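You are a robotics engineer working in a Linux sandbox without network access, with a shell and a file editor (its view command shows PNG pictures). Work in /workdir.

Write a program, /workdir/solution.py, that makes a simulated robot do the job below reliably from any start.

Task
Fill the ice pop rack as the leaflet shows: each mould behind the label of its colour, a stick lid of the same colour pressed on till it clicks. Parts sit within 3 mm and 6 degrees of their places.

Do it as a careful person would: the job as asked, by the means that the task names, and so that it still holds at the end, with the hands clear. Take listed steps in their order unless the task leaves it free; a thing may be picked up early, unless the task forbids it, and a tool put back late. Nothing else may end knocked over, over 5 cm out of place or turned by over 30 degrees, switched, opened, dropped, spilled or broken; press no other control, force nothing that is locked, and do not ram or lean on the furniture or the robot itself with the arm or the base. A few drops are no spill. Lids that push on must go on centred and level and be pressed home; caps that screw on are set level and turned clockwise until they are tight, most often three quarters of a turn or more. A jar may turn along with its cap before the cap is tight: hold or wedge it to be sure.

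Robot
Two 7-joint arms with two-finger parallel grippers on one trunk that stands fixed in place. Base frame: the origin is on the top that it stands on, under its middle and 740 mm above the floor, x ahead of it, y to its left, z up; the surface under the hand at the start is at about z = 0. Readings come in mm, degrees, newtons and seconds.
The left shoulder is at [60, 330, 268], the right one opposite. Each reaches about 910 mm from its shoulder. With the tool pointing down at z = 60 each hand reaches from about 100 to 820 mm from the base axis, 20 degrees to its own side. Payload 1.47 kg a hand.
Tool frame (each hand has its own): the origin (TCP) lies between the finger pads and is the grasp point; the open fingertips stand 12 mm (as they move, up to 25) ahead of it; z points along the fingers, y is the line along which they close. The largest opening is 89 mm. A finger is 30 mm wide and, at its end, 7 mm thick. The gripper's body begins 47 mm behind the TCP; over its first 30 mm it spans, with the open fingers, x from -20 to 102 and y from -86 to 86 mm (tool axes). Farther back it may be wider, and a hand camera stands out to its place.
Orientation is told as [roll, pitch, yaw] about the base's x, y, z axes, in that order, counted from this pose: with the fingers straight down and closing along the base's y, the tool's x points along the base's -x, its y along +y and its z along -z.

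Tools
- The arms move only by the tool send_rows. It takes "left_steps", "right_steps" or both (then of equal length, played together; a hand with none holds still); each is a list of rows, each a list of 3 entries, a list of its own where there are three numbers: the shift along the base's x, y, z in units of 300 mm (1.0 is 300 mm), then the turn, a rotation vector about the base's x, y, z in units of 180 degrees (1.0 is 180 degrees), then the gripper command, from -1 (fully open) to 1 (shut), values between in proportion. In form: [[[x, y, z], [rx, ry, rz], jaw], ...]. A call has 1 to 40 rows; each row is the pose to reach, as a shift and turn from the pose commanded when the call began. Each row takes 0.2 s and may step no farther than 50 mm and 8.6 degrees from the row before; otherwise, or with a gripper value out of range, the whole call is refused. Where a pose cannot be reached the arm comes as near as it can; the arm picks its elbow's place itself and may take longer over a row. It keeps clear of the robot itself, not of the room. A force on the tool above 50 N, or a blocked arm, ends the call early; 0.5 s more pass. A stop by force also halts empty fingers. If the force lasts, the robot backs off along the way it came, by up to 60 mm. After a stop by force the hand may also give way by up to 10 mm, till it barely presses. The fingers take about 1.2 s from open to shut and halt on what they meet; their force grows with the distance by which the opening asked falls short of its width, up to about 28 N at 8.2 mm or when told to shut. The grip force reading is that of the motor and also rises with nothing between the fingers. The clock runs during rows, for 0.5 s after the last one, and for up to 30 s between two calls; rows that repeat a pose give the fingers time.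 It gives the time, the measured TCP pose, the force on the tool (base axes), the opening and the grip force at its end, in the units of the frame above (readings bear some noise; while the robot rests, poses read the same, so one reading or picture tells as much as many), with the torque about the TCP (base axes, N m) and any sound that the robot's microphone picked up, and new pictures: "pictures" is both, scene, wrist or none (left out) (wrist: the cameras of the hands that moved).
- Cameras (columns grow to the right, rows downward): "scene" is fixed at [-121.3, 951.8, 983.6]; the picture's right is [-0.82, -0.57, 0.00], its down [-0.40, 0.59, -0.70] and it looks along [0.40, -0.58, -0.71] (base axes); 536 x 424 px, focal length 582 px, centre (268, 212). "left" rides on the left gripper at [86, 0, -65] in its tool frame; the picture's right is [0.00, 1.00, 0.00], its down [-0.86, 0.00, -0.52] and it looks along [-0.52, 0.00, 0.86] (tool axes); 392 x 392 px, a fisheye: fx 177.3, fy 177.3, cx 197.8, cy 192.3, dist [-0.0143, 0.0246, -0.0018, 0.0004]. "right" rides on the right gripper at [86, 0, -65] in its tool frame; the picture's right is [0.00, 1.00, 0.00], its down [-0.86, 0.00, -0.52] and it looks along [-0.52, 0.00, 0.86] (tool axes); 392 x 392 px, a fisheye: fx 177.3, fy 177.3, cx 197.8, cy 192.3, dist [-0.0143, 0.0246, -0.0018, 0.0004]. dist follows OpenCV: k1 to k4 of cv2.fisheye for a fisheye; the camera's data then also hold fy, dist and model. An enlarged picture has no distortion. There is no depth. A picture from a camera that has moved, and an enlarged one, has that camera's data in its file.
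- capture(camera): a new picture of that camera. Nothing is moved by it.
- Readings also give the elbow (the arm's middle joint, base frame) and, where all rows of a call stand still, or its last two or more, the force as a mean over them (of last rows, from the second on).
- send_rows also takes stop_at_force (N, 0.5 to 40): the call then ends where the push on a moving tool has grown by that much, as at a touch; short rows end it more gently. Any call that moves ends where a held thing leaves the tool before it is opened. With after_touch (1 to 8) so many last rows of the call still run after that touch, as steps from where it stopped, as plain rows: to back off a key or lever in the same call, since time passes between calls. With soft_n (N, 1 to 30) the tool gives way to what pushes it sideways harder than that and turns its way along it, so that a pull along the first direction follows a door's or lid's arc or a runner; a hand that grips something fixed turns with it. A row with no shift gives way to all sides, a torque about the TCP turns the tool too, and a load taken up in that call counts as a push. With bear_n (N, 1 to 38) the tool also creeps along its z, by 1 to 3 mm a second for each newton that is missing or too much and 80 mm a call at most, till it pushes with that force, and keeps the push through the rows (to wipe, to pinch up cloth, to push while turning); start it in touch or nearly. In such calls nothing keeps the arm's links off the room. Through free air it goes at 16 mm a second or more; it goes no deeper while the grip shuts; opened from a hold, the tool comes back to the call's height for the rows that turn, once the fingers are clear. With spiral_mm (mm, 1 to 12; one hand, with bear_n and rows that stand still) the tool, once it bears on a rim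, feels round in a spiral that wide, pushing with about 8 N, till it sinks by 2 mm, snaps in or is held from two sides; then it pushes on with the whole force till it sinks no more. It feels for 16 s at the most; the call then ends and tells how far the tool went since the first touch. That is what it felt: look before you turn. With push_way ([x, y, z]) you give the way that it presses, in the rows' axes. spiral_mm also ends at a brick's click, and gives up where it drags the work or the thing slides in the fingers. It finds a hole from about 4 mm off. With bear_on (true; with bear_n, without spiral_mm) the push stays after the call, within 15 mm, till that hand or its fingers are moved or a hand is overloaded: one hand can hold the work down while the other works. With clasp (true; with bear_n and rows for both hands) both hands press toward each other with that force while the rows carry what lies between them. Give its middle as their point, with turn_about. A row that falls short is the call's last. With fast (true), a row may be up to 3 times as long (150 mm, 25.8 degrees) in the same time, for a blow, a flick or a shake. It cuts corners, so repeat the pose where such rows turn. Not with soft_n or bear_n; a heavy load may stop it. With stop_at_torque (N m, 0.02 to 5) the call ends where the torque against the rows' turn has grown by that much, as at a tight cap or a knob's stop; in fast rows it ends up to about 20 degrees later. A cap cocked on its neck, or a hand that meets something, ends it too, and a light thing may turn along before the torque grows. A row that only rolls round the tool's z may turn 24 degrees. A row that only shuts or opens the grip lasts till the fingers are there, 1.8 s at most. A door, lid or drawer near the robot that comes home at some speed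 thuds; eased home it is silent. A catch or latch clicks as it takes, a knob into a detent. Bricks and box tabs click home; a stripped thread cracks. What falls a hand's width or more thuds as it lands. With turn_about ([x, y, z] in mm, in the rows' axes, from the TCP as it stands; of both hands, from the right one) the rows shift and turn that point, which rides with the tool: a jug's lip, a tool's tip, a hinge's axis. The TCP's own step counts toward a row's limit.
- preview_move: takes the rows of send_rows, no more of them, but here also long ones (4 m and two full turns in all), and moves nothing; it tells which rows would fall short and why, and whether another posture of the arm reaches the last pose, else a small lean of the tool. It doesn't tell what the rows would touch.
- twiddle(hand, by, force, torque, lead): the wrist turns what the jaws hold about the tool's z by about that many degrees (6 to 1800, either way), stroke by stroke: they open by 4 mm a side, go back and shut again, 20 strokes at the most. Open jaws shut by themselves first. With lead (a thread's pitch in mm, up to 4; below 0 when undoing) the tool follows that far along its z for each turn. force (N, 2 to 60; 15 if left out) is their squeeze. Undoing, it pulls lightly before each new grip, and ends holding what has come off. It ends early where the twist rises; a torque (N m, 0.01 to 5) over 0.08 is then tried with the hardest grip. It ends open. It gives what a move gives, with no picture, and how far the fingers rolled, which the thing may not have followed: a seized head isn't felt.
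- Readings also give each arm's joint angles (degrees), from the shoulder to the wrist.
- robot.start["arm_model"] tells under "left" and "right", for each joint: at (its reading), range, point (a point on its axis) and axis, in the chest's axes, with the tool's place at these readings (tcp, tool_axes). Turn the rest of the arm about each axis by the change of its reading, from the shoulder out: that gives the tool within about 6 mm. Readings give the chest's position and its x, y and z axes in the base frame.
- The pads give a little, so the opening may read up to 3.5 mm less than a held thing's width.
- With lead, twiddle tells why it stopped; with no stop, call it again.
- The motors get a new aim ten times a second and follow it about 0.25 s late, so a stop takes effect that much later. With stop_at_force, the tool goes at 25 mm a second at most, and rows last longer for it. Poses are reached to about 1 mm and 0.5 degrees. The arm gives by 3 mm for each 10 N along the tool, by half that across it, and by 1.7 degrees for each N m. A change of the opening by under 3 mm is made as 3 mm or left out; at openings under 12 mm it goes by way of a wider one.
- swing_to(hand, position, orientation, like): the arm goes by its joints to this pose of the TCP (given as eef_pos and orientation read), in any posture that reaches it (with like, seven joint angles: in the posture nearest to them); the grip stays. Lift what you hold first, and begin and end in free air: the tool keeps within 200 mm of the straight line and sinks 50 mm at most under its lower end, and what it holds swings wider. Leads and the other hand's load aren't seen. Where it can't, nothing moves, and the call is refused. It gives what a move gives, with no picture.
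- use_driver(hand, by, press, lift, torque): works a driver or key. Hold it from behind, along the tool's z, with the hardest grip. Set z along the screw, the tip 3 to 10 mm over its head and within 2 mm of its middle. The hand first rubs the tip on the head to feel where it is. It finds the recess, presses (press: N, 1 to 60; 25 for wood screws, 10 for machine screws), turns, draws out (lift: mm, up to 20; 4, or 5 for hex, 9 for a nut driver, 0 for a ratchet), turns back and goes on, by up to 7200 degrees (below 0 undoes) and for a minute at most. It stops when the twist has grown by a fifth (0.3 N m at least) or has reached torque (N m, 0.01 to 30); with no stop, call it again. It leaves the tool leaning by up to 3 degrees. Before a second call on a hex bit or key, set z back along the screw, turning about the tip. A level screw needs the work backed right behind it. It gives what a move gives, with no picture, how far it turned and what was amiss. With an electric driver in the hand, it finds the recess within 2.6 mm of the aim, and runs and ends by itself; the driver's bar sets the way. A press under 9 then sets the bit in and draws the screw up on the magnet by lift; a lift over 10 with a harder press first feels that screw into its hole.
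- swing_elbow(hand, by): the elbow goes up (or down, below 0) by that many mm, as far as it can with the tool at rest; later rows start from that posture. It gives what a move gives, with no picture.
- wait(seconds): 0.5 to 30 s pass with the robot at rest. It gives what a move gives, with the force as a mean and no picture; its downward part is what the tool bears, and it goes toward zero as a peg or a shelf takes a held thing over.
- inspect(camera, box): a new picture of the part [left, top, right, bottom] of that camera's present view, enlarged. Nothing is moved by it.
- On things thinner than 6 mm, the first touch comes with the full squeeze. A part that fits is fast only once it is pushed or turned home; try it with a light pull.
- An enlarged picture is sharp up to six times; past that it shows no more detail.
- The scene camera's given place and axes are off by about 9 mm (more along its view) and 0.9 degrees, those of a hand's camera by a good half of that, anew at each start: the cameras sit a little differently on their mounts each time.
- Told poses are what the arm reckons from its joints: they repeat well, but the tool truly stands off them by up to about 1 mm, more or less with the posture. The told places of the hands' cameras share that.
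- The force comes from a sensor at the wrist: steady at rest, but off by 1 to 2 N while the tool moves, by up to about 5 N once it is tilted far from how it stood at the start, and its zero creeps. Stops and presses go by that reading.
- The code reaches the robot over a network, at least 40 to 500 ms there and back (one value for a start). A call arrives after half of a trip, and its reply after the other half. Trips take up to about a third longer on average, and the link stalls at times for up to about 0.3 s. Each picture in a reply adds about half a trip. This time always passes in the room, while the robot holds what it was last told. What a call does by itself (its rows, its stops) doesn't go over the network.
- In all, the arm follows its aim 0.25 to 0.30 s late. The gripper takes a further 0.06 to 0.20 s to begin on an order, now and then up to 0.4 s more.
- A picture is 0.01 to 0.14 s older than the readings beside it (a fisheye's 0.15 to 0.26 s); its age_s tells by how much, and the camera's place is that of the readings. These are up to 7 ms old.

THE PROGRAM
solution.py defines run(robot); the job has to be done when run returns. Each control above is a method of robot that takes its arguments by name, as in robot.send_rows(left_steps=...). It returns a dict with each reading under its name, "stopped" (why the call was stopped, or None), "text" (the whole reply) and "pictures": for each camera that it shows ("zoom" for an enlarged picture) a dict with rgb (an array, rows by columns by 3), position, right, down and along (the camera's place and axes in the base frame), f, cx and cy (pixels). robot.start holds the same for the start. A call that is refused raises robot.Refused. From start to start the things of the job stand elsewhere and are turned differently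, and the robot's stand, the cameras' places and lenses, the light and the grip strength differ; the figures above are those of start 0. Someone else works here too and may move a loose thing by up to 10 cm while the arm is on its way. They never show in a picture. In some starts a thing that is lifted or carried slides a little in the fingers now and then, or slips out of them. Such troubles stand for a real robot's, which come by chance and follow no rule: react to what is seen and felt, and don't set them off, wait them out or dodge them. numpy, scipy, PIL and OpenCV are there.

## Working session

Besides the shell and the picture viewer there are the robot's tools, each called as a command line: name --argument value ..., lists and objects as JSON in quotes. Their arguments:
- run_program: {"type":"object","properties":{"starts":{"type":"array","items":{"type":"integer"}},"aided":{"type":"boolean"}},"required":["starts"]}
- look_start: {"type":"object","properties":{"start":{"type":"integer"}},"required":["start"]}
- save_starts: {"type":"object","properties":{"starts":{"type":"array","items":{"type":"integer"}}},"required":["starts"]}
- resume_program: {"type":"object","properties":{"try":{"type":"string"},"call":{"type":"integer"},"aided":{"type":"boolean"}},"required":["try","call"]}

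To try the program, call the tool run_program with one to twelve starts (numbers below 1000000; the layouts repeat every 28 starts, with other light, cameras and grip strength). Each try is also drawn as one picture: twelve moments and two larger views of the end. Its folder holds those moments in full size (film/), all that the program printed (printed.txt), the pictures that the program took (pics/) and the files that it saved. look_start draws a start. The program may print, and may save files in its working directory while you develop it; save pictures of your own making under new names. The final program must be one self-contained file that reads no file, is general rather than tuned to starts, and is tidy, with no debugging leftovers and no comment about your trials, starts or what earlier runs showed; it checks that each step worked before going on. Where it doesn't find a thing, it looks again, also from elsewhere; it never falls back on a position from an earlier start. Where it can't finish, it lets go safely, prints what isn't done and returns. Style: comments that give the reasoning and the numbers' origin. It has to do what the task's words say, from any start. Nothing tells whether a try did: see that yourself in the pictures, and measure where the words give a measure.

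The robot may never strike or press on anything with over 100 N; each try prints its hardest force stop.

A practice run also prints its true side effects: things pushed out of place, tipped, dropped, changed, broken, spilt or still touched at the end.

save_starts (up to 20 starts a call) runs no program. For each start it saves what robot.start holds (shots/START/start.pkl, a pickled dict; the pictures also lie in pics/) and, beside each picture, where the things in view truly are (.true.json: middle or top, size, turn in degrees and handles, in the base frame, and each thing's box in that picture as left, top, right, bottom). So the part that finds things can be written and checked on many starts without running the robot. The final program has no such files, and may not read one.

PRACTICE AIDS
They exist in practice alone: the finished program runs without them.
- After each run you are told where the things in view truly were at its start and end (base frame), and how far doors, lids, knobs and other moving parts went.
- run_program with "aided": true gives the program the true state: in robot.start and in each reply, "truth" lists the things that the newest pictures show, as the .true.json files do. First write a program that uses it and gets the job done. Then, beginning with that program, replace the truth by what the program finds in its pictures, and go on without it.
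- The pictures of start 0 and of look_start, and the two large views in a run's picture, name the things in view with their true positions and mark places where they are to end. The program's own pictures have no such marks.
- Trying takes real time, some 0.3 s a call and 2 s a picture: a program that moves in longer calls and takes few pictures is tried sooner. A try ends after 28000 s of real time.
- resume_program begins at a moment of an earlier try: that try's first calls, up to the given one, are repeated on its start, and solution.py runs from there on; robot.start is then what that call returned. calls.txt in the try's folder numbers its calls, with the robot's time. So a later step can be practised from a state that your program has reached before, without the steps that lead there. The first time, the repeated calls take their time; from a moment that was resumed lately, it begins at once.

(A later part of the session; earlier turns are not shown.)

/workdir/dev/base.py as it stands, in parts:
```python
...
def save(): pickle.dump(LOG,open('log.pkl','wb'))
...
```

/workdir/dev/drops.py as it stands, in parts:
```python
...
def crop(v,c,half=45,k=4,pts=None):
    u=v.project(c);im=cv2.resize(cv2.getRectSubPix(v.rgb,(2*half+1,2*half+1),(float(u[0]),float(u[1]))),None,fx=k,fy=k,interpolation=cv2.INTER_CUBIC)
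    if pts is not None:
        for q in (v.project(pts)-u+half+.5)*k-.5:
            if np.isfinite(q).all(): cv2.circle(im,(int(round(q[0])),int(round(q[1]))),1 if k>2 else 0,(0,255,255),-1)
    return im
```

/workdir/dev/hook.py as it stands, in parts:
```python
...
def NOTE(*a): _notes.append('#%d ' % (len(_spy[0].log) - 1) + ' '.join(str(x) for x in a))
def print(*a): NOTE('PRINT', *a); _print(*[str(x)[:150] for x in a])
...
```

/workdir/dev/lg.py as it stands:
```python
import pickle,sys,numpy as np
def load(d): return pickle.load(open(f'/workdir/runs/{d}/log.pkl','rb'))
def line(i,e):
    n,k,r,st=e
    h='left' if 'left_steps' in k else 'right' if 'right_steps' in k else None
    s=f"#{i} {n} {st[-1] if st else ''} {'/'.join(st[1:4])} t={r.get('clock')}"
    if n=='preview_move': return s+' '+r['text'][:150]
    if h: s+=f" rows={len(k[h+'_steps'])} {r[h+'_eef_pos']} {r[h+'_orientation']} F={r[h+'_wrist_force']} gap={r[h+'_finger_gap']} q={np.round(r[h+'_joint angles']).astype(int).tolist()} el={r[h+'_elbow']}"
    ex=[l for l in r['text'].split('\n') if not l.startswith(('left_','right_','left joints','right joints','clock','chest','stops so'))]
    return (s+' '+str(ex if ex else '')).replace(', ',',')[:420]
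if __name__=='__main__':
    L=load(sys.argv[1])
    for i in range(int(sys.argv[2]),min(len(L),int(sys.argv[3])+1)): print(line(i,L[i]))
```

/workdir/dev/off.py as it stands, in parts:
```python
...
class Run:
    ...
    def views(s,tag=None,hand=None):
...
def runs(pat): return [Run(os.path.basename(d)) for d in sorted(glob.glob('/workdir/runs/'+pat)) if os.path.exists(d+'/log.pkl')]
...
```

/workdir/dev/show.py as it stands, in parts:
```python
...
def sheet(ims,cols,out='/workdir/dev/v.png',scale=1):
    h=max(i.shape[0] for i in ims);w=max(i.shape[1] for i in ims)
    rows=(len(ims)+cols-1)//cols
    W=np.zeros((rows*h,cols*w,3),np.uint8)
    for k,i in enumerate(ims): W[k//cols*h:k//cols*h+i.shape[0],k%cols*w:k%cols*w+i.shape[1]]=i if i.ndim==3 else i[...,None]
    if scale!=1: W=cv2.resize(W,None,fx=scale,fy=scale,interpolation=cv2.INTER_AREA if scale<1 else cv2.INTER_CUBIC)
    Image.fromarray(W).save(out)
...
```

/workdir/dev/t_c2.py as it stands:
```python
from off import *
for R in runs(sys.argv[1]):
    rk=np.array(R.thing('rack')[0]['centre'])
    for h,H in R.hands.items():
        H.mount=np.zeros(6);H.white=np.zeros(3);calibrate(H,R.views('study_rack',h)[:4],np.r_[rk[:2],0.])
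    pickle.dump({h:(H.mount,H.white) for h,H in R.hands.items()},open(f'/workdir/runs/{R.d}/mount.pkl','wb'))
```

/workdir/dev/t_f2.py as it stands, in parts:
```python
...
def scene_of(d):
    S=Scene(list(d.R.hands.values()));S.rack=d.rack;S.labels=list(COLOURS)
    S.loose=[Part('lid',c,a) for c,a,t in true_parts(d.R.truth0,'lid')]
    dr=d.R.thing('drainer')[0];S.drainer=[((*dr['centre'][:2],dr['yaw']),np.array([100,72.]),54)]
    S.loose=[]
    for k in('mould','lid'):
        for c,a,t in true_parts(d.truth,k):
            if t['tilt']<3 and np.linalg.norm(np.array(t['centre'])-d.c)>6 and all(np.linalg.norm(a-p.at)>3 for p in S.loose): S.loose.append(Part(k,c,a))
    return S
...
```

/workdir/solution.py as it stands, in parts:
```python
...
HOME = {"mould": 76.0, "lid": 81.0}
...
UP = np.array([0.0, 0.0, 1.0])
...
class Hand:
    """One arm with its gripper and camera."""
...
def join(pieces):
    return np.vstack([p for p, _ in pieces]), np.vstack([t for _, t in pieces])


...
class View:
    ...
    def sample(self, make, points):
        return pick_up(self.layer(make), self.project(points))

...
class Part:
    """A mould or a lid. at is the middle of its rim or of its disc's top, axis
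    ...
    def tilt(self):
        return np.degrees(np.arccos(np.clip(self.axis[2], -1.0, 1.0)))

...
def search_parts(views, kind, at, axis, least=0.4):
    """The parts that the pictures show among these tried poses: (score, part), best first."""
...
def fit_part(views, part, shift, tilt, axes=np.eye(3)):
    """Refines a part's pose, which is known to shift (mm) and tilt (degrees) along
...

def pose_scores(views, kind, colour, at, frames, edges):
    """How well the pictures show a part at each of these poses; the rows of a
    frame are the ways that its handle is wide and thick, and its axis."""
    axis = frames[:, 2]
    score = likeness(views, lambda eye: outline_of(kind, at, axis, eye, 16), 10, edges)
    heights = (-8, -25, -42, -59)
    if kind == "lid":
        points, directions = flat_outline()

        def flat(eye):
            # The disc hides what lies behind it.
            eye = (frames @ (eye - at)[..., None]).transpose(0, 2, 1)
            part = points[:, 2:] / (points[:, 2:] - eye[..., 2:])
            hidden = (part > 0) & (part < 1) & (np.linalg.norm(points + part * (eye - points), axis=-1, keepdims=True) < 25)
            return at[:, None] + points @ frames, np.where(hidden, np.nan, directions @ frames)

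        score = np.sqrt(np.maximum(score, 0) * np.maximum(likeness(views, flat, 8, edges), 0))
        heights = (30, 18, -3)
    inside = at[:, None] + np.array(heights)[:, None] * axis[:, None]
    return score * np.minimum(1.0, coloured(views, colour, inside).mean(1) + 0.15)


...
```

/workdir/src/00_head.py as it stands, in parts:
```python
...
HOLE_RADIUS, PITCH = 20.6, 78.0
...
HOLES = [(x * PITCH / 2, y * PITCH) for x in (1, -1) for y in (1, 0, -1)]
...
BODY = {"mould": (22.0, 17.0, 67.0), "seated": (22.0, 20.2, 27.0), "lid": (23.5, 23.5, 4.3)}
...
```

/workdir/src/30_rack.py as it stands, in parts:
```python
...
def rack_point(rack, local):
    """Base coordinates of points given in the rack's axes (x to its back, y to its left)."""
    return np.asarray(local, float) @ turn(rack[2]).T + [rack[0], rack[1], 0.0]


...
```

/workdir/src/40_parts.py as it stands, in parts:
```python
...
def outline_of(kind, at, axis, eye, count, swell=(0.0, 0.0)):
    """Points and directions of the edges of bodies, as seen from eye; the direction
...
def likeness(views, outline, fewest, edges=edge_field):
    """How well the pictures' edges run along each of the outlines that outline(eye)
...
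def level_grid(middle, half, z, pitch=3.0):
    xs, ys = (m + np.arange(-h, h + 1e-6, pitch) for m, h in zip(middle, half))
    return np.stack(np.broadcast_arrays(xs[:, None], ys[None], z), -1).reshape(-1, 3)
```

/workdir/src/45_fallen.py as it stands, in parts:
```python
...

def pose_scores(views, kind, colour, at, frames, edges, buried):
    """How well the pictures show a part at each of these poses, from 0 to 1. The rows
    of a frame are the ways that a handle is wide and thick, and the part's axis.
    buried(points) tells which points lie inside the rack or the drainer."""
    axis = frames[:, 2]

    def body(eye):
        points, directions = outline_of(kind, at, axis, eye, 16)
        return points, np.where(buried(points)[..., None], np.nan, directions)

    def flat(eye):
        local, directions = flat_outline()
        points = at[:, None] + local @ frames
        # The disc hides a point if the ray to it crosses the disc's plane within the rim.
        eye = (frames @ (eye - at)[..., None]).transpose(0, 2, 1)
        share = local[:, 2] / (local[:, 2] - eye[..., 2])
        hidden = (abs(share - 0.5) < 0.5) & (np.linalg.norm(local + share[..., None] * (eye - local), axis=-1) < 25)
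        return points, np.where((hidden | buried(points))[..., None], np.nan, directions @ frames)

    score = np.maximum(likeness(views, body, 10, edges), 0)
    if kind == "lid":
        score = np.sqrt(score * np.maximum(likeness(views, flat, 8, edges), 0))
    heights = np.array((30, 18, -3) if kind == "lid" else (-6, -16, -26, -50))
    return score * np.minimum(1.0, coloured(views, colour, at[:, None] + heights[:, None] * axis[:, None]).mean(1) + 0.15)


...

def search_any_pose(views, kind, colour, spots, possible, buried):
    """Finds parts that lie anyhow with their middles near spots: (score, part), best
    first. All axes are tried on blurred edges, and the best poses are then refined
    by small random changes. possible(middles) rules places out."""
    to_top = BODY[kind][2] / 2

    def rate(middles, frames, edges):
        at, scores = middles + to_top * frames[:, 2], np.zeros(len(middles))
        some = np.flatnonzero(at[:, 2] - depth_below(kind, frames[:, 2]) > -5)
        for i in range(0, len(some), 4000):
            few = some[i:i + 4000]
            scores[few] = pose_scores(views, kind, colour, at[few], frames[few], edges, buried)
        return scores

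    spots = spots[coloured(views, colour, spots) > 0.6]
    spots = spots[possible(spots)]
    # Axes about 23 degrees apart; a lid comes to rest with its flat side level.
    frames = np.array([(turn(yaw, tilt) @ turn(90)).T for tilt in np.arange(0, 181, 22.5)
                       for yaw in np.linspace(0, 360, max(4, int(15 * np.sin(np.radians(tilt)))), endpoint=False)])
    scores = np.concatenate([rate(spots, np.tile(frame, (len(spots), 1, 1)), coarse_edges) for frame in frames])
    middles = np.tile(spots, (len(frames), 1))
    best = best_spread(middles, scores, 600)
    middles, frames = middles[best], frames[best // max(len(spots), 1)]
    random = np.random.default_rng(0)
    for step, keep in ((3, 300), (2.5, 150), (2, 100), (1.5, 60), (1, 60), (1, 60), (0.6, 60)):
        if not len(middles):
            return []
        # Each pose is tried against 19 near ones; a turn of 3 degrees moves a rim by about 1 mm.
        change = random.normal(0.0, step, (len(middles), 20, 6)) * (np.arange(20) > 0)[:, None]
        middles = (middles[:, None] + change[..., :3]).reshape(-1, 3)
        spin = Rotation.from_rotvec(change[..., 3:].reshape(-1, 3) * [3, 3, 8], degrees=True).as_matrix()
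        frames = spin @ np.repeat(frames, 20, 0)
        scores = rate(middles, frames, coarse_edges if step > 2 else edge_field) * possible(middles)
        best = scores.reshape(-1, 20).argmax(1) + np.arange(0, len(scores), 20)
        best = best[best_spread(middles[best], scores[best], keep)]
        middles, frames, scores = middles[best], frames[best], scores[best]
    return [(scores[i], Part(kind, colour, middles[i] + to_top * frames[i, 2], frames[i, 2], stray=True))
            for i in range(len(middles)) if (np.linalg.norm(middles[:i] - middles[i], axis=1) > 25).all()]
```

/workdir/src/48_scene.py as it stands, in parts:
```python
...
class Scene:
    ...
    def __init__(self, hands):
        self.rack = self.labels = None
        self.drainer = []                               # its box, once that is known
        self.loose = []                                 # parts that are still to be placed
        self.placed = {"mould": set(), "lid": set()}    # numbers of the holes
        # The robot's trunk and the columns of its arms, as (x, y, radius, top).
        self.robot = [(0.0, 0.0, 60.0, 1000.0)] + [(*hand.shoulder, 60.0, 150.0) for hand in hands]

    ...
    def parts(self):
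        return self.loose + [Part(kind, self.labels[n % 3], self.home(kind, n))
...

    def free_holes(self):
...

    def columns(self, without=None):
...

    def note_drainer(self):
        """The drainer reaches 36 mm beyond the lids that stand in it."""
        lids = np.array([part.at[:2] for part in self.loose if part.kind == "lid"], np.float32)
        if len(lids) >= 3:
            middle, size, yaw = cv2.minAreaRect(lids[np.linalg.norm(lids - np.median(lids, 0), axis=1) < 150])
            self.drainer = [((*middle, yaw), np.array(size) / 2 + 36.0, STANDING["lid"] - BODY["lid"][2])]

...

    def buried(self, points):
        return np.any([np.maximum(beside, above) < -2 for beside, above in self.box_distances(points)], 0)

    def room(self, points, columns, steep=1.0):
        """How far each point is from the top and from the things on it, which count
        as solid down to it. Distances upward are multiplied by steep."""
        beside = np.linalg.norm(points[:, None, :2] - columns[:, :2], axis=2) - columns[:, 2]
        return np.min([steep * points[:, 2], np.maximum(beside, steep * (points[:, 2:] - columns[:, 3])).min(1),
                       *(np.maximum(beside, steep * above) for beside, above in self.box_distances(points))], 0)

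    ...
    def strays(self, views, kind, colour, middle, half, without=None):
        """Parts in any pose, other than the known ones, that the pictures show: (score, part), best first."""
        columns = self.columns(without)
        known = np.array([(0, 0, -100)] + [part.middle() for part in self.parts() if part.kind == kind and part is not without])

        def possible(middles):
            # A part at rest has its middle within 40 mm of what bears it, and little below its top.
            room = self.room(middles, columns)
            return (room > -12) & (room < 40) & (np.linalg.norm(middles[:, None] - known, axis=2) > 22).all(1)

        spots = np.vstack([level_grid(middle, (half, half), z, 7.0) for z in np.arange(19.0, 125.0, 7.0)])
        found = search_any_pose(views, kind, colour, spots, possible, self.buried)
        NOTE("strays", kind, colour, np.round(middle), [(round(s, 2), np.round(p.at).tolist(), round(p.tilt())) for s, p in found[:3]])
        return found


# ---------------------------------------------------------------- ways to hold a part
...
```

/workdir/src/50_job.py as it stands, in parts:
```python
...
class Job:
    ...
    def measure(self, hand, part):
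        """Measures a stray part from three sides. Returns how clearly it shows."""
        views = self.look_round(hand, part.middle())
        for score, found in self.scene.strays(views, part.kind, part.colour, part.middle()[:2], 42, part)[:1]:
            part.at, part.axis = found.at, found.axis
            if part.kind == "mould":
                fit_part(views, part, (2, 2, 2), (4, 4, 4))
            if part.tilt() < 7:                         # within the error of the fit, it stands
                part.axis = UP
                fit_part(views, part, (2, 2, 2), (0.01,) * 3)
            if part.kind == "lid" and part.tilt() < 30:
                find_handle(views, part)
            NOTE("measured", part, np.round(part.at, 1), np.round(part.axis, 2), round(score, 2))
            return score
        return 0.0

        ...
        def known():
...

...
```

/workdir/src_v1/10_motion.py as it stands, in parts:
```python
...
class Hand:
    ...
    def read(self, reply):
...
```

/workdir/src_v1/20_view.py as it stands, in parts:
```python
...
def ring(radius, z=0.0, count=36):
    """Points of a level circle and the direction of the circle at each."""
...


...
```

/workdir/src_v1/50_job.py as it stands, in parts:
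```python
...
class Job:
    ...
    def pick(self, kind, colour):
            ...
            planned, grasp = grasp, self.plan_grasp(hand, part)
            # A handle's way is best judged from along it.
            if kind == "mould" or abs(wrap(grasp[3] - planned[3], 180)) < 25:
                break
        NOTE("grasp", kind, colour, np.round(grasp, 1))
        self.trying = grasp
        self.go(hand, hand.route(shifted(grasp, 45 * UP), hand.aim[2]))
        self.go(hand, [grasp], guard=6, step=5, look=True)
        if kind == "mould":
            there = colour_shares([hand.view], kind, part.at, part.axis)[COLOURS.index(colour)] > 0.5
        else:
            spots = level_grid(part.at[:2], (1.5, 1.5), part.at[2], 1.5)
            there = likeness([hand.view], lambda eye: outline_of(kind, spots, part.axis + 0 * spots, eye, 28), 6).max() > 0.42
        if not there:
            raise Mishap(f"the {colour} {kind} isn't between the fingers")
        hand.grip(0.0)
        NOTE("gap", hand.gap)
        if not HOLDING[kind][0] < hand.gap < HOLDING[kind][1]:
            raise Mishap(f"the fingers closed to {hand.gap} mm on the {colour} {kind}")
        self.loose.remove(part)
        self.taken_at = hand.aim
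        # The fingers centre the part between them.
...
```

View /workdir/dev/v.png

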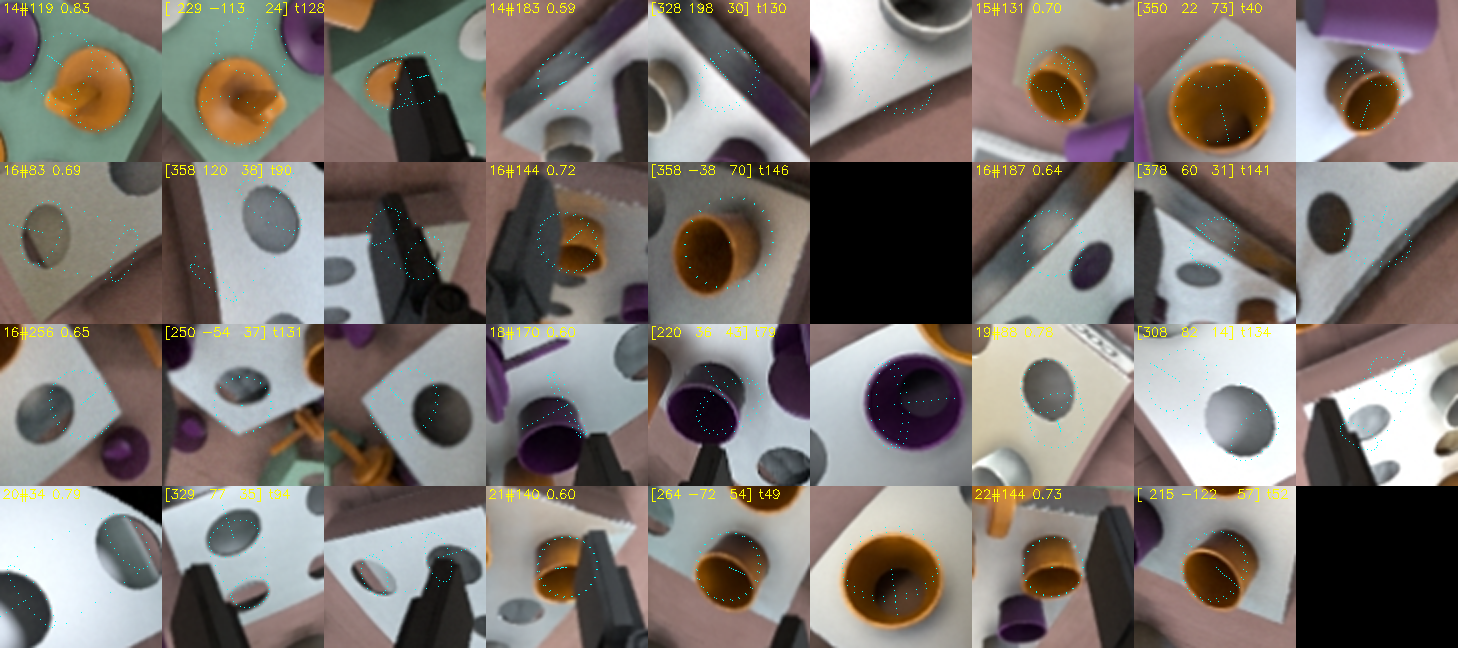

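```bash
cd /workdir && python3 - <<'E'
s=open('src/45_fallen.py').read()
s=s.replace('''def pose_scores(views, kind, colour, at, frames, edges, buried):
    """How well the pictures show a part at each of these poses, from 0 to 1. The rows
    of a frame are the ways that a handle is wide and thick, and the part's axis.
    buried(points) tells which points lie inside the rack or the drainer."""
    axis = frames[:, 2]

    def body(eye):
        points, directions = outline_of(kind, at, axis, eye, 16)
        return points, np.where(buried(points)[..., None], np.nan, directions)

''','''def pose_scores(views, kind, colour, at, frames, edges):
    """How well the pictures show a part at each of these poses, from 0 to 1. The rows
    of a frame are the ways that a handle is wide and thick, and the part's axis."""
    axis = frames[:, 2]

''')
s=s.replace("np.where((hidden | buried(points))[..., None], np.nan, directions @ frames)","np.where(hidden[..., None], np.nan, directions @ frames)")
s=s.replace("likeness(views, body, 10, edges)","likeness(views, lambda eye: outline_of(kind, at, axis, eye, 16), 14 if kind == \"lid\" else 20, edges)").replace("likeness(views, flat, 8, edges)","likeness(views, flat, 11, edges)")
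s=s.replace("spots, possible, buried):","spots, vacant):").replace("possible(middles) rules places out.","vacant(points) tells where nothing else is.").replace(", edges, buried)",", edges)")
s=s.replace('''    spots = spots[possible(spots)]
''','')
s=s.replace('''        scores = rate(middles, frames, coarse_edges if step > 2 else edge_field) * possible(middles)
''','''        probes = middles[:, None] + np.vstack([np.zeros(3), ring(BODY[kind][0], to_top, 8)[0]]) @ frames
        scores = rate(middles, frames, coarse_edges if step > 2 else edge_field)
        scores *= vacant(probes.reshape(-1, 3)).reshape(len(middles), -1).all(1)
''')
open('src/45_fallen.py','w').write(s)
s=open('src/48_scene.py').read()
a=s.index('    def buried(self');b=s.index('    def room(self')
s=s[:a]+s[b:]
a=s.index('        columns = self.columns(without)\n        known');b=s.index('        NOTE("strays"')
s=s[:a]+'''        columns = self.columns(without)
        holes = np.vstack([rack_point(self.rack, np.c_[HOLES, np.zeros(6)])[:, :2], self.drainer_holes])
        holes = holes[np.linalg.norm(holes[:, None] - columns[:, :2], axis=2).min(1) > 5]

        def vacant(points):
            # 5 mm allow for the errors of the fit.
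            return (self.room(points, columns) > -5) | (np.linalg.norm(points[:, None, :2] - holes, axis=2) < HOLE_RADIUS).any(1)

        # A part at rest has its middle within 40 mm of what bears it.
        spots = np.vstack([level_grid(middle, (half, half), z, 7.0) for z in np.arange(19.0, 125.0, 7.0)])
        found = search_any_pose(views, kind, colour, spots[vacant(spots) & (self.room(spots, columns) < 40)], vacant)
        found = [(score, part) for score, part in found if all(
            np.linalg.norm(part.middle() - known.middle()) > 22 for known in self.parts() if known.kind == kind and known is not without)]
'''+s[b:]
s=s.replace('''        self.drainer = []                               # its box, once that is known
''','''        self.drainer, self.drainer_holes = [], np.zeros((0, 2))     # its box and holes, once they are known
''')
s=s.replace('''            middle, size, yaw = cv2.minAreaRect(lids[np.linalg.norm(lids - np.median(lids, 0), axis=1) < 150])
''','''            self.drainer_holes = lids[np.linalg.norm(lids - np.median(lids, 0), axis=1) < 150]
            middle, size, yaw = cv2.minAreaRect(self.drainer_holes)
''')
open('src/48_scene.py','w').write(s)
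s=open('dev/t_f2.py').read()
s=s.replace("    S.loose=[]\n","    S.drainer_holes=np.array([p.at[:2] for p in S.loose]);S.loose=[]\n")
open('dev/t_f2.py','w').write(s)
E
cd dev; export OMP_NUM_THREADS=1 OPENBLAS_NUM_THREADS=1; timeout 570 python3 t_f2.py w
```

```text
14#119 mo z68 t86: #0 0.88 e1.3 dt-1 f0.56 4s | 14#141 lo z24 t113: #0 0.53 e1.7 dt4 f0.36 5s | 14#162 lp z69 t67: #0 0.55 e1.0 dt-1 f0.32 5s
14#183 lw z20 t67: #0 0.76 e1.2 dt1 f0.41 14s | 14#225 lp z93 t0: #0 0.54 e1.7 dt4 f0.37 6s | 15#35  mw z20 t86: #0 0.86 e2.0 dt9 f0.29 2s
15#57  mp z83 t0: #0 0.82 e1.3 dt1 f0.48 2s | 15#131 mo z111 t0: #0 0.93 e3.0 dt0 f0.63 3s | 15#175 lp z55 t15: #0 0.67 e2.2 dt-2 f0.00 2s
15#197 lw z20 t67: #0 0.59 e2.8 dt-0 f0.33 9s | 15#218 lo z37 t142: #0 0.49 e1.6 dt5 f0.00 4s | 16#45  mp z20 t86: #0 0.68 e0.8 dt0 f0.00 2s
16#83  mw z19 t86: #0 0.74 e2.1 dt0 f0.44 6s | 16#122 mo z20 t86: #0 0.86 e1.1 dt-1 f0.25 2s | 16#144 lo z24 t117: #0 0.71 e0.7 dt0 f0.54 2s
16#166 lp z24 t117: #0 0.57 e0.5 dt1 f0.41 3s | 16#187 lw z20 t67: #0 0.65 e1.6 dt0 f0.44 10s | 16#210 lo z28 t126: #0 0.66 e1.1 dt-2 f0.39 4s
16#256 lw z57 t180: #1 0.51 e0.8 dt-3 f0.44 20s | 18#67  mo z19 t86: #0 0.83 e0.5 dt-2 f0.00 2s | 18#125 mo z83 t0: #0 0.84 e3.0 dt1 f0.00 2s
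18#147 lo z24 t115: #0 0.73 e1.8 dt0 f0.00 3s | 18#170 lp z87 t68: #0 0.47 e4.2 dt1 f0.40 4s | 18#191 lw z20 t69: #0 0.73 e0.9 dt-0 f0.37 8s
18#212 lo z24 t116: #0 0.48 e8.3 dt21 f0.00 2s | 19#50  mp z20 t86: #0 0.77 e1.8 dt-1 f0.00 2s | 19#88  mw z19 t86: #0 0.71 e2.3 dt-1 f0.51 7s
19#144 lo z37 t142: #0 0.59 e4.0 dt2 f0.35 5s | 19#165 lp z24 t117: #0 0.68 e2.3 dt-0 f0.00 1s | 19#187 lw z24 t117: #0 0.68 e2.6 dt-3 f0.38 10s
20#34  mw z20 t86: #0 0.84 e2.2 dt-2 f0.60 7s | 20#140 lo z57 t95: #0 0.71 e1.2 dt-1 f0.36 4s | 20#183 lw z88 t89: MISSED f0.40 14s
20#204 lo z73 t117: #0 0.56 e0.8 dt-5 f0.41 3s | 20#225 lp z74 t67: #0 0.62 e2.6 dt2 f0.00 2s | 21#100 mp z20 t86: #0 0.80 e1.7 dt-1 f0.58 3s
21#140 lo z24 t118: #0 0.60 e1.2 dt3 f0.41 5s | 21#161 lp z56 t18: #0 0.63 e3.1 dt-4 f0.00 3s | 21#245 lw z57 t87: #0 0.40 e2.9 dt-4 f0.39 19s
22#36  mw z20 t86: #0 0.83 e1.4 dt-0 f0.57 6s | 22#144 lo z102 t0: #1 0.61 e3.1 dt4 f0.62 4s | 22#189 lw z33 t124: #0 0.67 e1.4 dt1 f0.51 21s
22#212 lo z62 t95: #1 0.62 e1.7 dt-4 f0.36 5s
```

```bash
cd /workdir && python3 - <<'E'
s=open('src/45_fallen.py').read()
s=s.replace('''        scores *= vacant(probes.reshape(-1, 3)).reshape(len(middles), -1).all(1)
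''','''        # One point of a rim may dip into a mould's mouth.
        scores *= vacant(probes.reshape(-1, 3)).reshape(len(middles), -1) @ np.r_[2, np.ones(8)] >= 9
''')
s=s.replace('''    if kind == "lid":
        score = np.sqrt(score * np.maximum(likeness(views, flat, 11, edges), 0))
''','''    # A mould's plainer outline scores about a fifth higher than a lid's, rightly or by chance.
    score = np.sqrt(score * np.maximum(likeness(views, flat, 11, edges), 0)) if kind == "lid" else 0.82 * score
''')
open('src/45_fallen.py','w').write(s)
s=open('src/48_scene.py').read()
s=s.replace('''        found = [(score, part) for score, part in found if all(''','''        if kind == "mould":
            # One that has dropped into a hole shows only its upper end.
            rims = rack_point(self.rack, np.c_[self.free_holes(), np.full(len(self.free_holes()), HOME[kind])])
            found = [(score, Part(kind, colour, part.at, stray=True)) for score, part in search_parts(views, "seated", rims, UP, 0.6)
                     if part.colour == colour and (abs(part.at[:2] - middle) < half).all()] + found
        found = [(score, part) for score, part in found if all(''')
open('src/48_scene.py','w').write(s)
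s=open('src/50_job.py').read()
s=s.replace('''            if part.kind == "mould":
                fit_part(views, part, (2, 2, 2), (4, 4, 4))
''','''            if part.kind == "mould" and part.tilt() > 0:
                fit_part(views, part, (2, 2, 2), (4, 4, 4))
''').replace("if part.tilt() < 7:    ","if 0 < part.tilt() < 7:")
open('src/50_job.py','w').write(s)
E
cat > dev/drop.py <<'E'

# ===== dev: injected drops =====
import random as _rd
_rng = _rd.Random()
_orig_move, _orig_adv = Hand.move, Job.advance
_armed, _plan, _count = [None], [None], [0]
def _move(self, path, **k):
    fr = _sys._getframe(1)
    where = fr.f_back.f_code.co_name if fr.f_code.co_name == 'go' else ''
    if _armed[0] is not None and (where == 'insert' and k.get('look') and _armed[0] >= 0 or where == 'lift' and _armed[0] < 0):
        frac, _armed[0] = _armed[0] % 1, None
        real = self.robot.send_rows
        class R:
            def send_rows(s, **o):
                key = self.name + '_steps'; rows = o[key]; n = max(1, int(frac * (len(rows) - 3)))
                jaw = 1 - 2 * (self.gap + 9) / 89
                real(**{key: rows[:n] + [[r[0], r[1], jaw] for r in (rows + 3 * rows[-1:])[n:n + 3]]})
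                r = dict(real(**{key: [[[0, 0, 0], [0, 0, 0], 1.0]]})); r['stopped'] = 'INJECTED the held thing left the tool'; return r
        keep, self.robot = self.robot, R()
        try: return _orig_move(self, path, **k)
        finally: self.robot = keep
    return _orig_move(self, path, **k)
Hand.move = _move
def _adv(self, part, number):
    if _plan[0] is None:
        _rng.seed(int(self.scene.rack[1] * 1000))
        _plan[0] = {('mould', n) for n in _rng.sample(range(6), NM)} | {('lid', n) for n in _rng.sample(range(6), NL)}
    _armed[0] = None
    if (part.kind, number) in _plan[0]:
        _plan[0].discard((part.kind, number)); _armed[0] = _rng.uniform(-0.2, 1)
    return _orig_adv(self, part, number)
Job.advance = _adv
NM, NL = 2, 3
E
cat > dev/sum.py <<'E'
# compact summary of runs
import sys,glob,os,re,pickle,numpy as np
for d in sorted(glob.glob('/workdir/runs/'+sys.argv[1])):
    if not os.path.exists(d+'/notes.txt'): print(d,'no notes');continue
    L=open(d+'/notes.txt').read().split('\n');out=[]
    for l in L:
        w=l.split(' ',1)
        if len(w)<2: continue
        i,t=w
        if t.startswith('PRINT'):
            t=t[6:].replace('; trying again','').replace('; the commanded pose is now the measured one','')
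            t=re.sub(r'the (l|r)\w+ hand stopped: (stopped in row \d+ \(\w+ hand\): )?',r'\1:',t).replace('INJECTED the held thing left the tool','DROP').replace('the held thing left the tool','SLIP')
            out.append(f'{i} {t[:60]}')
        elif t.startswith('measured'):
            m=re.match(r'measured the (\w)\w+ (\w)\w+ \[(.*?)\] \[(.*?)\] (.*)',t);a=np.array(m[4].split(),float)
            s=f"{m[1]}{m[2]}{np.array(m[3].split(),float).round().astype(int).tolist()}t{np.degrees(np.arccos(np.clip(a[2],-1,1))):.0f} {m[5]}".replace(', ',',')
            if len(sys.argv)>2: out.append(s)
        elif t.startswith('lay') and len(sys.argv)>2: out.append('lay')
    tb=[l for l in open(d+'/printed.txt') if 'Error' in l]
    print(os.path.basename(d)[4:],'|',' | '.join(out),*tb)
E
cat src/*.py dev/hook.py dev/drop.py > solution.py; python3 -m py_compile solution.py; python3 -m pyflakes solution.py 2>/dev/null | head
```

```text
(no output)
```

run_program --starts '[23,24,25]' --aided true

```text
start 23: the program ran to its end; ended at 1663 s after 645 calls; force stops 0; side effects: none; picture: runs/015_start23/film.png
truly, at the start (base frame, mm): white ice pop mould middle [475.0, 238.0, 34.0], turned -111.0 degrees; white ice pop mould middle [275.0, 396.0, 34.0], turned -115.0 degrees; purple ice pop mould middle [239.0, 162.0, 34.0], turned -88.0 degrees; purple ice pop mould middle [333.0, 189.0, 34.0], turned -76.0 degrees; orange ice pop mould middle [230.0, 285.0, 34.0], turned -55.0 degrees; orange ice pop mould middle [403.0, 314.0, 34.0], turned -83.0 degrees; white stick lid middle [382.0, -346.0, 51.0], turned -73.0 degrees; white stick lid middle [415.0, -199.0, 51.0], turned -73.0 degrees; purple stick lid middle [454.0, -323.0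, 51.0], turned -73.0 degrees; purple stick lid middle [363.0, -284.0, 51.0], turned -73.0 degrees; orange stick lid middle [344.0, -222.0, 51.0], turned -73.0 degrees; orange stick lid middle [435.0, -261.0, 51.0], turned -73.0 degrees; stick drainer middle [399.0, -272.0, 27.0], turned -73.0 degrees; ice pop rack middle [310.0, 0.0, 25.0], turned -90.0 degrees; leaflet middle [656.0, -116.0, 133.0], turned -88.0 degrees
truly, at the end (base frame, mm): white ice pop mould middle [349.0, 79.0, 43.0], turned 164.0 degrees; white ice pop mould middle [271.0, 78.0, 43.0], turned -112.0 degrees; purple ice pop mould middle [270.0, -1.0, 43.0], turned -87.0 degrees; purple ice pop mould middle [349.0, 0.0, 43.0], turned -80.0 degrees; orange ice pop mould middle [271.0, -78.0, 43.0], turned -101.0 degrees; orange ice pop mould middle [348.0, -78.0, 43.0], turned -145.0 degrees; white stick lid middle [349.0, 79.0, 74.0], turned -90.0 degrees; white stick lid middle [271.0, 78.0, 74.0], turned -90.0 degrees; purple stick lid middle [270.0, -1.0, 74.0], turned -90.0 degrees; purple stick lid middle [349.0, 0.0, 74.0], turned -90.0 degrees; orange stick lid middle [348.0, -78.0, 74.0], turned -90.0 degrees; orange stick lid middle [271.0, -78.0, 74.0], turned 90.0 degrees; stick drainer middle [398.0, -274.0, 27.0], turned -73.0 degrees
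the left hand stopped: INJECTED the held thing left the tool; trying again
the left hand stopped: INJECTED the held thing left the tool; trying again
the left hand stopped: stopped in row 9 (left hand): the force on the tool changed by as much as was asked; the commanded pose now lies on the row's l
the right hand stopped: INJECTED the held thing left the tool; trying again
the right hand stopped: INJECTED the held thing left the tool; trying again
the right hand stopped: INJECTED the held thing left the tool; trying again
all done: six moulds are in place with their lids clicked on

start 24: the program ran to its end; ended at 1532 s after 575 calls; force stops 0; side effects: none; picture: runs/015_start24/film.png
truly, at the start (base frame, mm): white ice pop mould middle [443.0, 270.0, 34.0], turned -97.0 degrees; white ice pop mould middle [189.0, 376.0, 34.0], turned -74.0 degrees; purple ice pop mould middle [285.0, 302.0, 34.0], turned -61.0 degrees; purple ice pop mould middle [365.0, 293.0, 34.0], turned -119.0 degrees; orange ice pop mould middle [186.0, 295.0, 34.0], turned 149.0 degrees; orange ice pop mould middle [312.0, 504.0, 34.0], turned -121.0 degrees; white stick lid middle [264.0, -299.0, 51.0], turned -58.0 degrees; white stick lid middle [259.0, -149.0, 51.0], turned -58.0 degrees; purple stick lid middle [328.0, -259.0, 51.0], turned -58.0 degrees; purple stick lid middle [230.0, -244.0, 51.0], turned -58.0 degrees; orange stick lid middle [195.0, -189.0, 51.0], turned -58.0 degrees; orange stick lid middle [293.0, -204.0, 51.0], turned -58.0 degrees; stick drainer middle [261.0, -224.0, 27.0], turned -58.0 degrees; leaflet middle [630.0, 168.0, 133.0], turned -77.0 degrees; ice pop rack middle [310.0, 100.0, 25.0], turned -90.0 degrees
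truly, at the end (base frame, mm): white ice pop mould middle [348.0, 178.0, 43.0], turned 38.0 degrees; white ice pop mould middle [271.0, 177.0, 43.0], turned -142.0 degrees; purple ice pop mould middle [270.0, 100.0, 43.0], turned -64.0 degrees; purple ice pop mould middle [349.0, 101.0, 43.0], turned -126.0 degrees; orange ice pop mould middle [271.0, 22.0, 43.0], turned 101.0 degrees; white stick lid middle [271.0, 177.0, 74.0], turned -90.0 degrees; white stick lid middle [348.0, 178.0, 74.0], turned -90.0 degrees; purple stick lid middle [349.0, 101.0, 74.0], turned -90.0 degrees; purple stick lid middle [271.0, 100.0, 74.0], turned -90.0 degrees; orange stick lid middle [349.0, 23.0, 74.0], turned -90.0 degrees; stick drainer middle [262.0, -227.0, 27.0], turned -58.0 degrees
the left hand stopped: INJECTED the held thing left the tool; trying again
the purple mould is no longer where it was; trying again
the purple mould is no longer where it was; trying again
the right hand stopped: INJECTED the held thing left the tool; trying again
the left hand stopped: stopped in row 5 (left hand): the force on the tool changed by as much as was asked; the commanded pose now lies on the row's l
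the left hand stopped: stopped in row 10 (left hand): the force on the tool changed by as much as was asked; the commanded pose now lies on the row's 
the right hand stopped: INJECTED the held thing left the tool; trying again
the right hand stopped: INJECTED the held thing left the tool; trying again
all done: six moulds are in place with their lids clicked on

start 25: the program ran to its end; ended at 1387 s after 576 calls; force stops 0; side effects: none; picture: runs/015_start25/film.png
truly, at the start (base frame, mm): white ice pop mould middle [450.0, 294.0, 34.0], turned -72.0 degrees; white ice pop mould middle [276.0, 400.0, 34.0], turned -65.0 degrees; purple ice pop mould middle [231.0, 197.0, 34.0], turned -97.0 degrees; purple ice pop mould middle [446.0, 172.0, 34.0], turned -60.0 degrees; orange ice pop mould middle [308.0, 248.0, 34.0], turned -85.0 degrees; orange ice pop mould middle [462.0, 374.0, 34.0], turned -76.0 degrees; white stick lid middle [192.0, -321.0, 51.0], turned -120.0 degrees; white stick lid middle [322.0, -246.0, 51.0], turned -120.0 degrees; purple stick lid middle [257.0, -358.0, 51.0], turned -120.0 degrees; purple stick lid middle [225.0, -264.0, 51.0], turned -120.0 degrees; orange stick lid middle [258.0, -208.0, 51.0], turned -120.0 degrees; orange stick lid middle [290.0, -302.0, 51.0], turned -120.0 degrees; stick drainer middle [257.0, -283.0, 27.0], turned -120.0 degrees; leaflet middle [674.0, 102.0, 133.0], turned -95.0 degrees; ice pop rack middle [310.0, 0.0, 25.0], turned -90.0 degrees
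truly, at the end (base frame, mm): white ice pop mould middle [348.0, 78.0, 43.0], turned -72.0 degrees; white ice pop mould middle [271.0, 79.0, 43.0], turned -68.0 degrees; purple ice pop mould middle [271.0, 0.0, 43.0], turned -95.0 degrees; purple ice pop mould middle [348.0, -1.0, 43.0], turned -62.0 degrees; orange ice pop mould middle [349.0, -78.0, 43.0], turned 57.0 degrees; orange ice pop mould middle [271.0, -79.0, 43.0], turned -73.0 degrees; white stick lid middle [271.0, 79.0, 74.0], turned -90.0 degrees; white stick lid middle [348.0, 78.0, 74.0], turned 90.0 degrees; purple stick lid middle [348.0, -1.0, 74.0], turned -90.0 degrees; purple stick lid middle [271.0, 0.0, 74.0], turned -89.0 degrees; orange stick lid middle [349.0, -78.0, 74.0], turned -90.0 degrees; stick drainer middle [260.0, -284.0, 27.0], turned -121.0 degrees
the left hand stopped: INJECTED the held thing left the tool; trying again
the left hand stopped: INJECTED the held thing left the tool; trying again
the left hand stopped: fell short; trying again
the right hand stopped: INJECTED the held thing left the tool; trying again
the orange lid doesn't go home; trying again
the right hand stopped: INJECTED the held thing left the tool; trying again
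the right hand stopped: INJECTED the held thing left the tool; trying again
all done: six moulds are in place with their lids clicked on
```

```bash
cd /workdir && python3 dev/sum.py '015_*' v
```

```text
start23 | #30 l:DROP | wm[320,45,84]t62 0.58 | wm[320,45,84]t62 0.61 | lay | wm[380,490,69]t0 0.72 | #110 l:DROP | om[394,162,22]t84 0.71 | om[394,161,23]t84 0.71 | #136 l:the force on the tool changed by as much as was asked; the | om[394,162,22]t84 0.71 | lay | om[348,227,69]t0 0.73 | #309 r:DROP | ol[441,-264,62]t0 0.55 | ol[438,-261,57]t172 0.55 | ol[438,-264,57]t166 0.6 | lay | ol[385,-491,24]t69 0.63 | lay | ol[378,-521,25]t68 0.58 | ol[272,-77,83]t0 0.68 | #430 r:DROP | pl[454,-325,58]t0 0.52 | pl[454,-322,53]t8 0.53 | pl[260,6,94]t117 0.3 | pl[282,10,90]t143 0.29 | pl[267,-12,80]t8 0.3 | pl[279,-11,96]t150 0.32 | pl[453,-325,58]t0 0.56 | #597 r:DROP | wl[270,78,84]t0 0.6 | wl[269,78,84]t0 0.6 | #645 all done: six moulds are in place with their lids clicked on
start24 | #30 l:DROP | wm[481,323,21]t87 0.72 | wm[481,324,20]t88 0.7 | lay | wm[358,413,68]t0 0.76 | #87 the purple mould is no longer where it was | #92 the purple mould is no longer where it was | #189 r:DROP | ol[281,26,76]t14 0.31 | ol[350,23,90]t98 0.51 | ol[350,24,92]t99 0.52 | ol[349,24,90]t95 0.56 | ol[346,18,77]t131 0.51 | #248 l:the force on the tool changed by as much as was asked; the | ol[348,17,79]t11 0.49 | #262 l:the force on the tool changed by as much as was asked; the | ol[351,26,92]t84 0.45 | ol[350,23,82]t0 0.71 | #321 r:DROP | pl[490,-303,23]t69 0.57 | pl[492,-302,24]t69 0.58 | lay | pl[380,-398,23]t70 0.58 | pl[350,99,83]t0 0.66 | #498 r:DROP | wl[257,-150,63]t14 0.52 | wl[258,-152,64]t14 0.52 | wl[258,-150,64]t14 0.56 | wl[258,-152,62]t14 0.64 | #575 all done: six moulds are in place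 with their lids clicked on
start25 | #29 l:DROP | wm[448,295,66]t0 0.76 | wm[448,295,66]t0 0.75 | #93 l:DROP | om[255,130,71]t86 0.66 | om[256,130,71]t86 0.65 | lay | om[380,220,20]t85 0.67 | #135 l:fell short | om[380,219,20]t85 0.67 | lay | om[350,222,67]t0 0.73 | #236 r:DROP | ol[261,-203,62]t0 0.61 | ol[262,-202,61]t0 0.61 | #276 the orange lid doesn't go home | ol[261,-209,58]t0 0.7 | #345 r:DROP | wl[307,52,70]t115 0.53 | wl[308,2,68]t57 0.34 | wl[306,51,72]t115 0.59 | wl[307,50,69]t119 0.48 | lay | wl[348,219,25]t67 0.69 | wl[349,80,82]t0 0.64 | #454 r:DROP | ol[151,-160,23]t65 0.64 | ol[151,-160,25]t66 0.67 | ol[271,-78,83]t0 0.7 | #576 all done: six moulds are in place with their lids clicked on
```

```bash
cd /workdir && python3 - <<'E'
from PIL import Image
ims=[Image.open(f'runs/015_start{s}/film.png').crop((60,600,1280,1000)) for s in (24,25)]
W=Image.new('RGB',(1220,800))
for k,i in enumerate(ims): W.paste(i,(0,400*k))
W.save('dev/v.png')
E
f(){ awk -v a=$2 -v b=$3 '{n=substr($1,2)+0} n>=a&&n<=b' runs/$1/notes.txt | grep -v "force on the tool changed" | cut -c1-150; }; f 015_start24 80 97; echo; f 015_start25 125 135;  f 015_start25 248 277 | grep -v rack; python3 dev/lg.py 015_start25 134 135 | cut -c1-330
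```

```text
#82 touch 1.2 [-0.4 -0.1  0.5] 41.6
#84 in place mould 0 1 white 0.76 0.88 [-0.1  0.8  0. ]
#87   seen mould purple [284.2 303.4  67. ] 0.91 0.98 0.25
#87   seen mould purple [415.9 261.3  67. ] 0.84 0.87 0.25
#87 PRINT the purple mould is no longer where it was; trying again
#92   seen mould purple [448.9 239.3  67. ] 0.79 0.89 0.25
#92 PRINT the purple mould is no longer where it was; trying again
#97   seen mould purple [447.9 239.5  67. ] 0.8 0.89 0.25

#133 strays mould orange [413. 226.] [(np.float64(0.67), [381.0, 219.0, 21.0], 85)]
#133 measured the orange mould [380.3 219.5  20.4] [-0.98 -0.2   0.08] 0.67
#134 grasp the orange mould [369.6 217.3  29.8 191.4  55. ]
#135 PRINT the left hand stopped: fell short; trying again
#252 strays lid orange [ 260. -203.] [(np.float64(0.61), [261.0, -204.0, 57.0], 7), (np.float64(0.23), [266.0, -237.0, 126.0], 7)]
#252 measured the orange lid [ 261.3 -203.    61.5] [-0. -0.  1.] 0.61
#259 strays lid orange [ 261. -203.] [(np.float64(0.61), [261.0, -204.0, 56.0], 6)]
#259 measured the orange lid [ 261.6 -202.5   61.3] [-0. -0.  1.] 0.61
#260 grasp the orange lid [ 261.6 -202.5   89.2  -99.     0. ]
#263 gap 7.3
#266 held [-3.  0.] 0.34 0.45 [-0.1  0.1 24.7] [-0. -0. -1.]
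#267 held [-6.  0.] 0.36 0.96 [-0.1 -0.  22.5] [-0.  0. -1.]
#269 touch 15.6 [-0.1 -0.6  1.3] 6.9
#270 held [-3.  0.] 0.37 0.81 [-0.1 -0.1 22. ] [-0. -0. -1.]
#272 touch 16.1 [-0.1 -0.1  0.8] 6.9
#273 held [-1.5  0. ] 0.33 0.93 [-0.1 -0.  22.1] [-0.  0. -1.]
#275 touch 16.3 [ 0.3 -0.3  1. ] 6.9
#276 PRINT the orange lid doesn't go home; trying again
#134 preview_move  choose/plan_grasp/aim_at t=None every row is in reach
#135 send_rows  _move/go/pick t=335.1 rows=33 [347.6,210.9,189.6] [0.2,45.6,170.7] F=[-0.1,0.5,-0.1] gap=60.4 q=[62,-80,-46,181,-89,57,71] el=[-38.9,597.1,355.1] ['left hand out of reach,approached as far as the arm can: row 21 (row 21: joint 4 at its end (1 is at the shoulder); short by 3.0 mm and 3.0 degrees)']
```

View /workdir/dev/v.png

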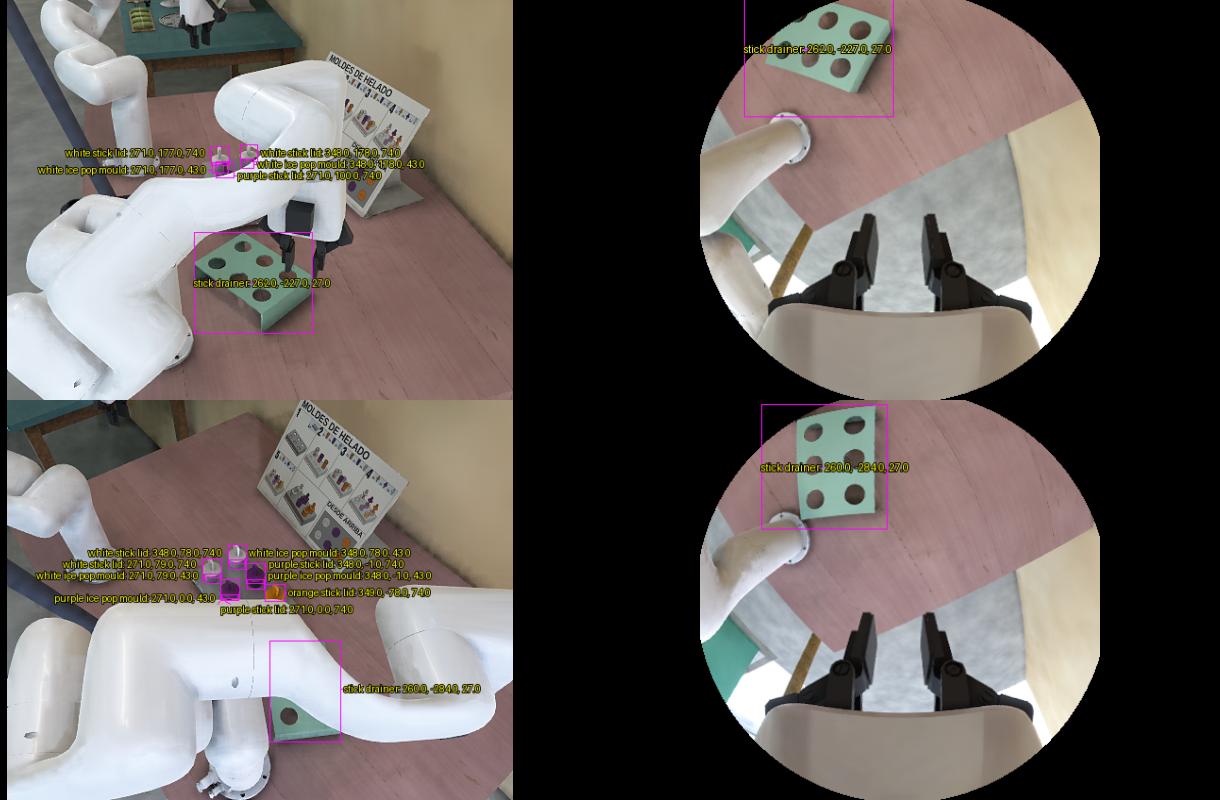

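```bash
cd /workdir/dev; python3 t_c2.py '015_*'; python3 - <<'E'
from drops import *
ims=[]
for name,idx,c in (('015_start24',(225,231,235,240,245,255,259),(350,23,85)),('015_start25',(255,257,259,266,270),(261,-203,60))):
    R=Run(name);V=R.views()
    for i in idx:
        v=min(V,key=lambda v:abs(v.i-i));cc=np.array(c,float) if v.gap>20 else v.tcp+v.axes@[0,0,30]
        T=[(t['centre'],t['tilt'],t['yaw']) for t in v.truth if 'orange stick' in t['name'] and np.linalg.norm(t['centre']-cc)<40]
        print(v.i,v.hand.name,T,end='; ')
        im=crop(v,cc,50,2);cv2.putText(im,f'{v.i}',(2,12),0,.42,(255,255,0),1);ims.append(im)
sheet(ims,7)
print()
for R in runs('015_*')+runs('012_start1*'):
    for h in('left','right'):
        E=np.array([r[h+'_elbow'] for n,k,r,st in R.log if h+'_elbow' in r]);i=E[:,2].argmin()
        print(R.d[4:],h[0],np.percentile(E[:,2],[0,10,50]).round(),E[i].round(),end=' ')
    print()
E
awk '{n=substr($1,2)+0} n>=240&&n<=275' ../runs/015_start24/notes.txt | grep -v "changed by\|rack" | cut -c1-170
```

```text
224 left [([349.0, 19.0, 89.0], 97, 23.0)]; 231 right [([349.0, 19.0, 89.0], 97, 23.0)]; 235 right [([349.0, 19.0, 89.0], 97, 23.0)]; 241 left [([349.0, 19.0, 89.0], 97, 23.0)]; 245 left [([349.0, 19.0, 89.0], 97, 23.0)]; 255 left [([348.0, 11.0, 88.0], 69, -54.0)]; 259 left [([348.0, 11.0, 88.0], 69, -54.0)]; 255 right [([262.0, -203.0, 56.0], 21, -110.0)]; 257 right [([262.0, -203.0, 56.0], 21, -110.0)]; 259 right [([262.0, -203.0, 56.0], 21, -110.0)]; 266 right [([351.0, -83.0, 137.0], 0, -90.0)]; 270 right [([348.0, -84.0, 126.0], 0, -90.0)]; 
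start23 l [363. 494. 514.] [-195.  210.  363.] start23 r [346. 435. 476.] [-179. -171.  346.] 
start24 l [313. 348. 490.] [136. 614. 313.] start24 r [292. 460. 492.] [-195. -482.  292.] 
start25 l [242. 347. 473.] [-81. 591. 242.] start25 r [384. 465. 494.] [ 116. -599.  384.] 
start1 l [406. 489. 489.] [-189.  416.  406.] start1 r [486. 495. 522.] [-137. -380.  486.] 
start10 l [440. 492. 492.] [-181.  366.  440.] start10 r [403. 479. 489.] [-201. -378.  403.] 
start11 l [407. 495. 495.] [-201.  363.  407.] start11 r [402. 488. 492.] [-178. -447.  402.] 
start13 l [399. 498. 498.] [-194.  414.  399.] start13 r [468. 481. 522.] [-136. -432.  468.] 
start17 l [399. 479. 479.] [-193.  244.  399.] start17 r [354. 462. 520.] [-190. -466.  354.] 
#245 strays lid orange [349.  22.] [(np.float64(0.51), [346.0, 18.0, 77.0], 130)]
#245 measured the orange lid [345.7  17.5  76.7] [-0.06  0.76 -0.65] 0.51
#246 grasp the orange lid [347.2  -1.9 103.2  94.3  55. ]
#259 strays lid orange [346.  16.] [(np.float64(0.49), [347.0, 17.0, 79.0], 12), (np.float64(0.26), [355.0, -3.0, 68.0], 97)]
#259 measured the orange lid [347.5  17.4  79.4] [-0.01 -0.22  0.98] 0.49
#260 grasp the orange lid [347.1  11.6 113.6 177.    0. ]
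#273 strays lid orange [348.  18.] [(np.float64(0.45), [351.0, 26.0, 92.0], 84)]
#273 measured the orange lid [350.6  25.5  92. ] [0.1  0.99 0.11] 0.45
#274 grasp the orange lid [354.9  65.9 106.4  84.   50. ]
```

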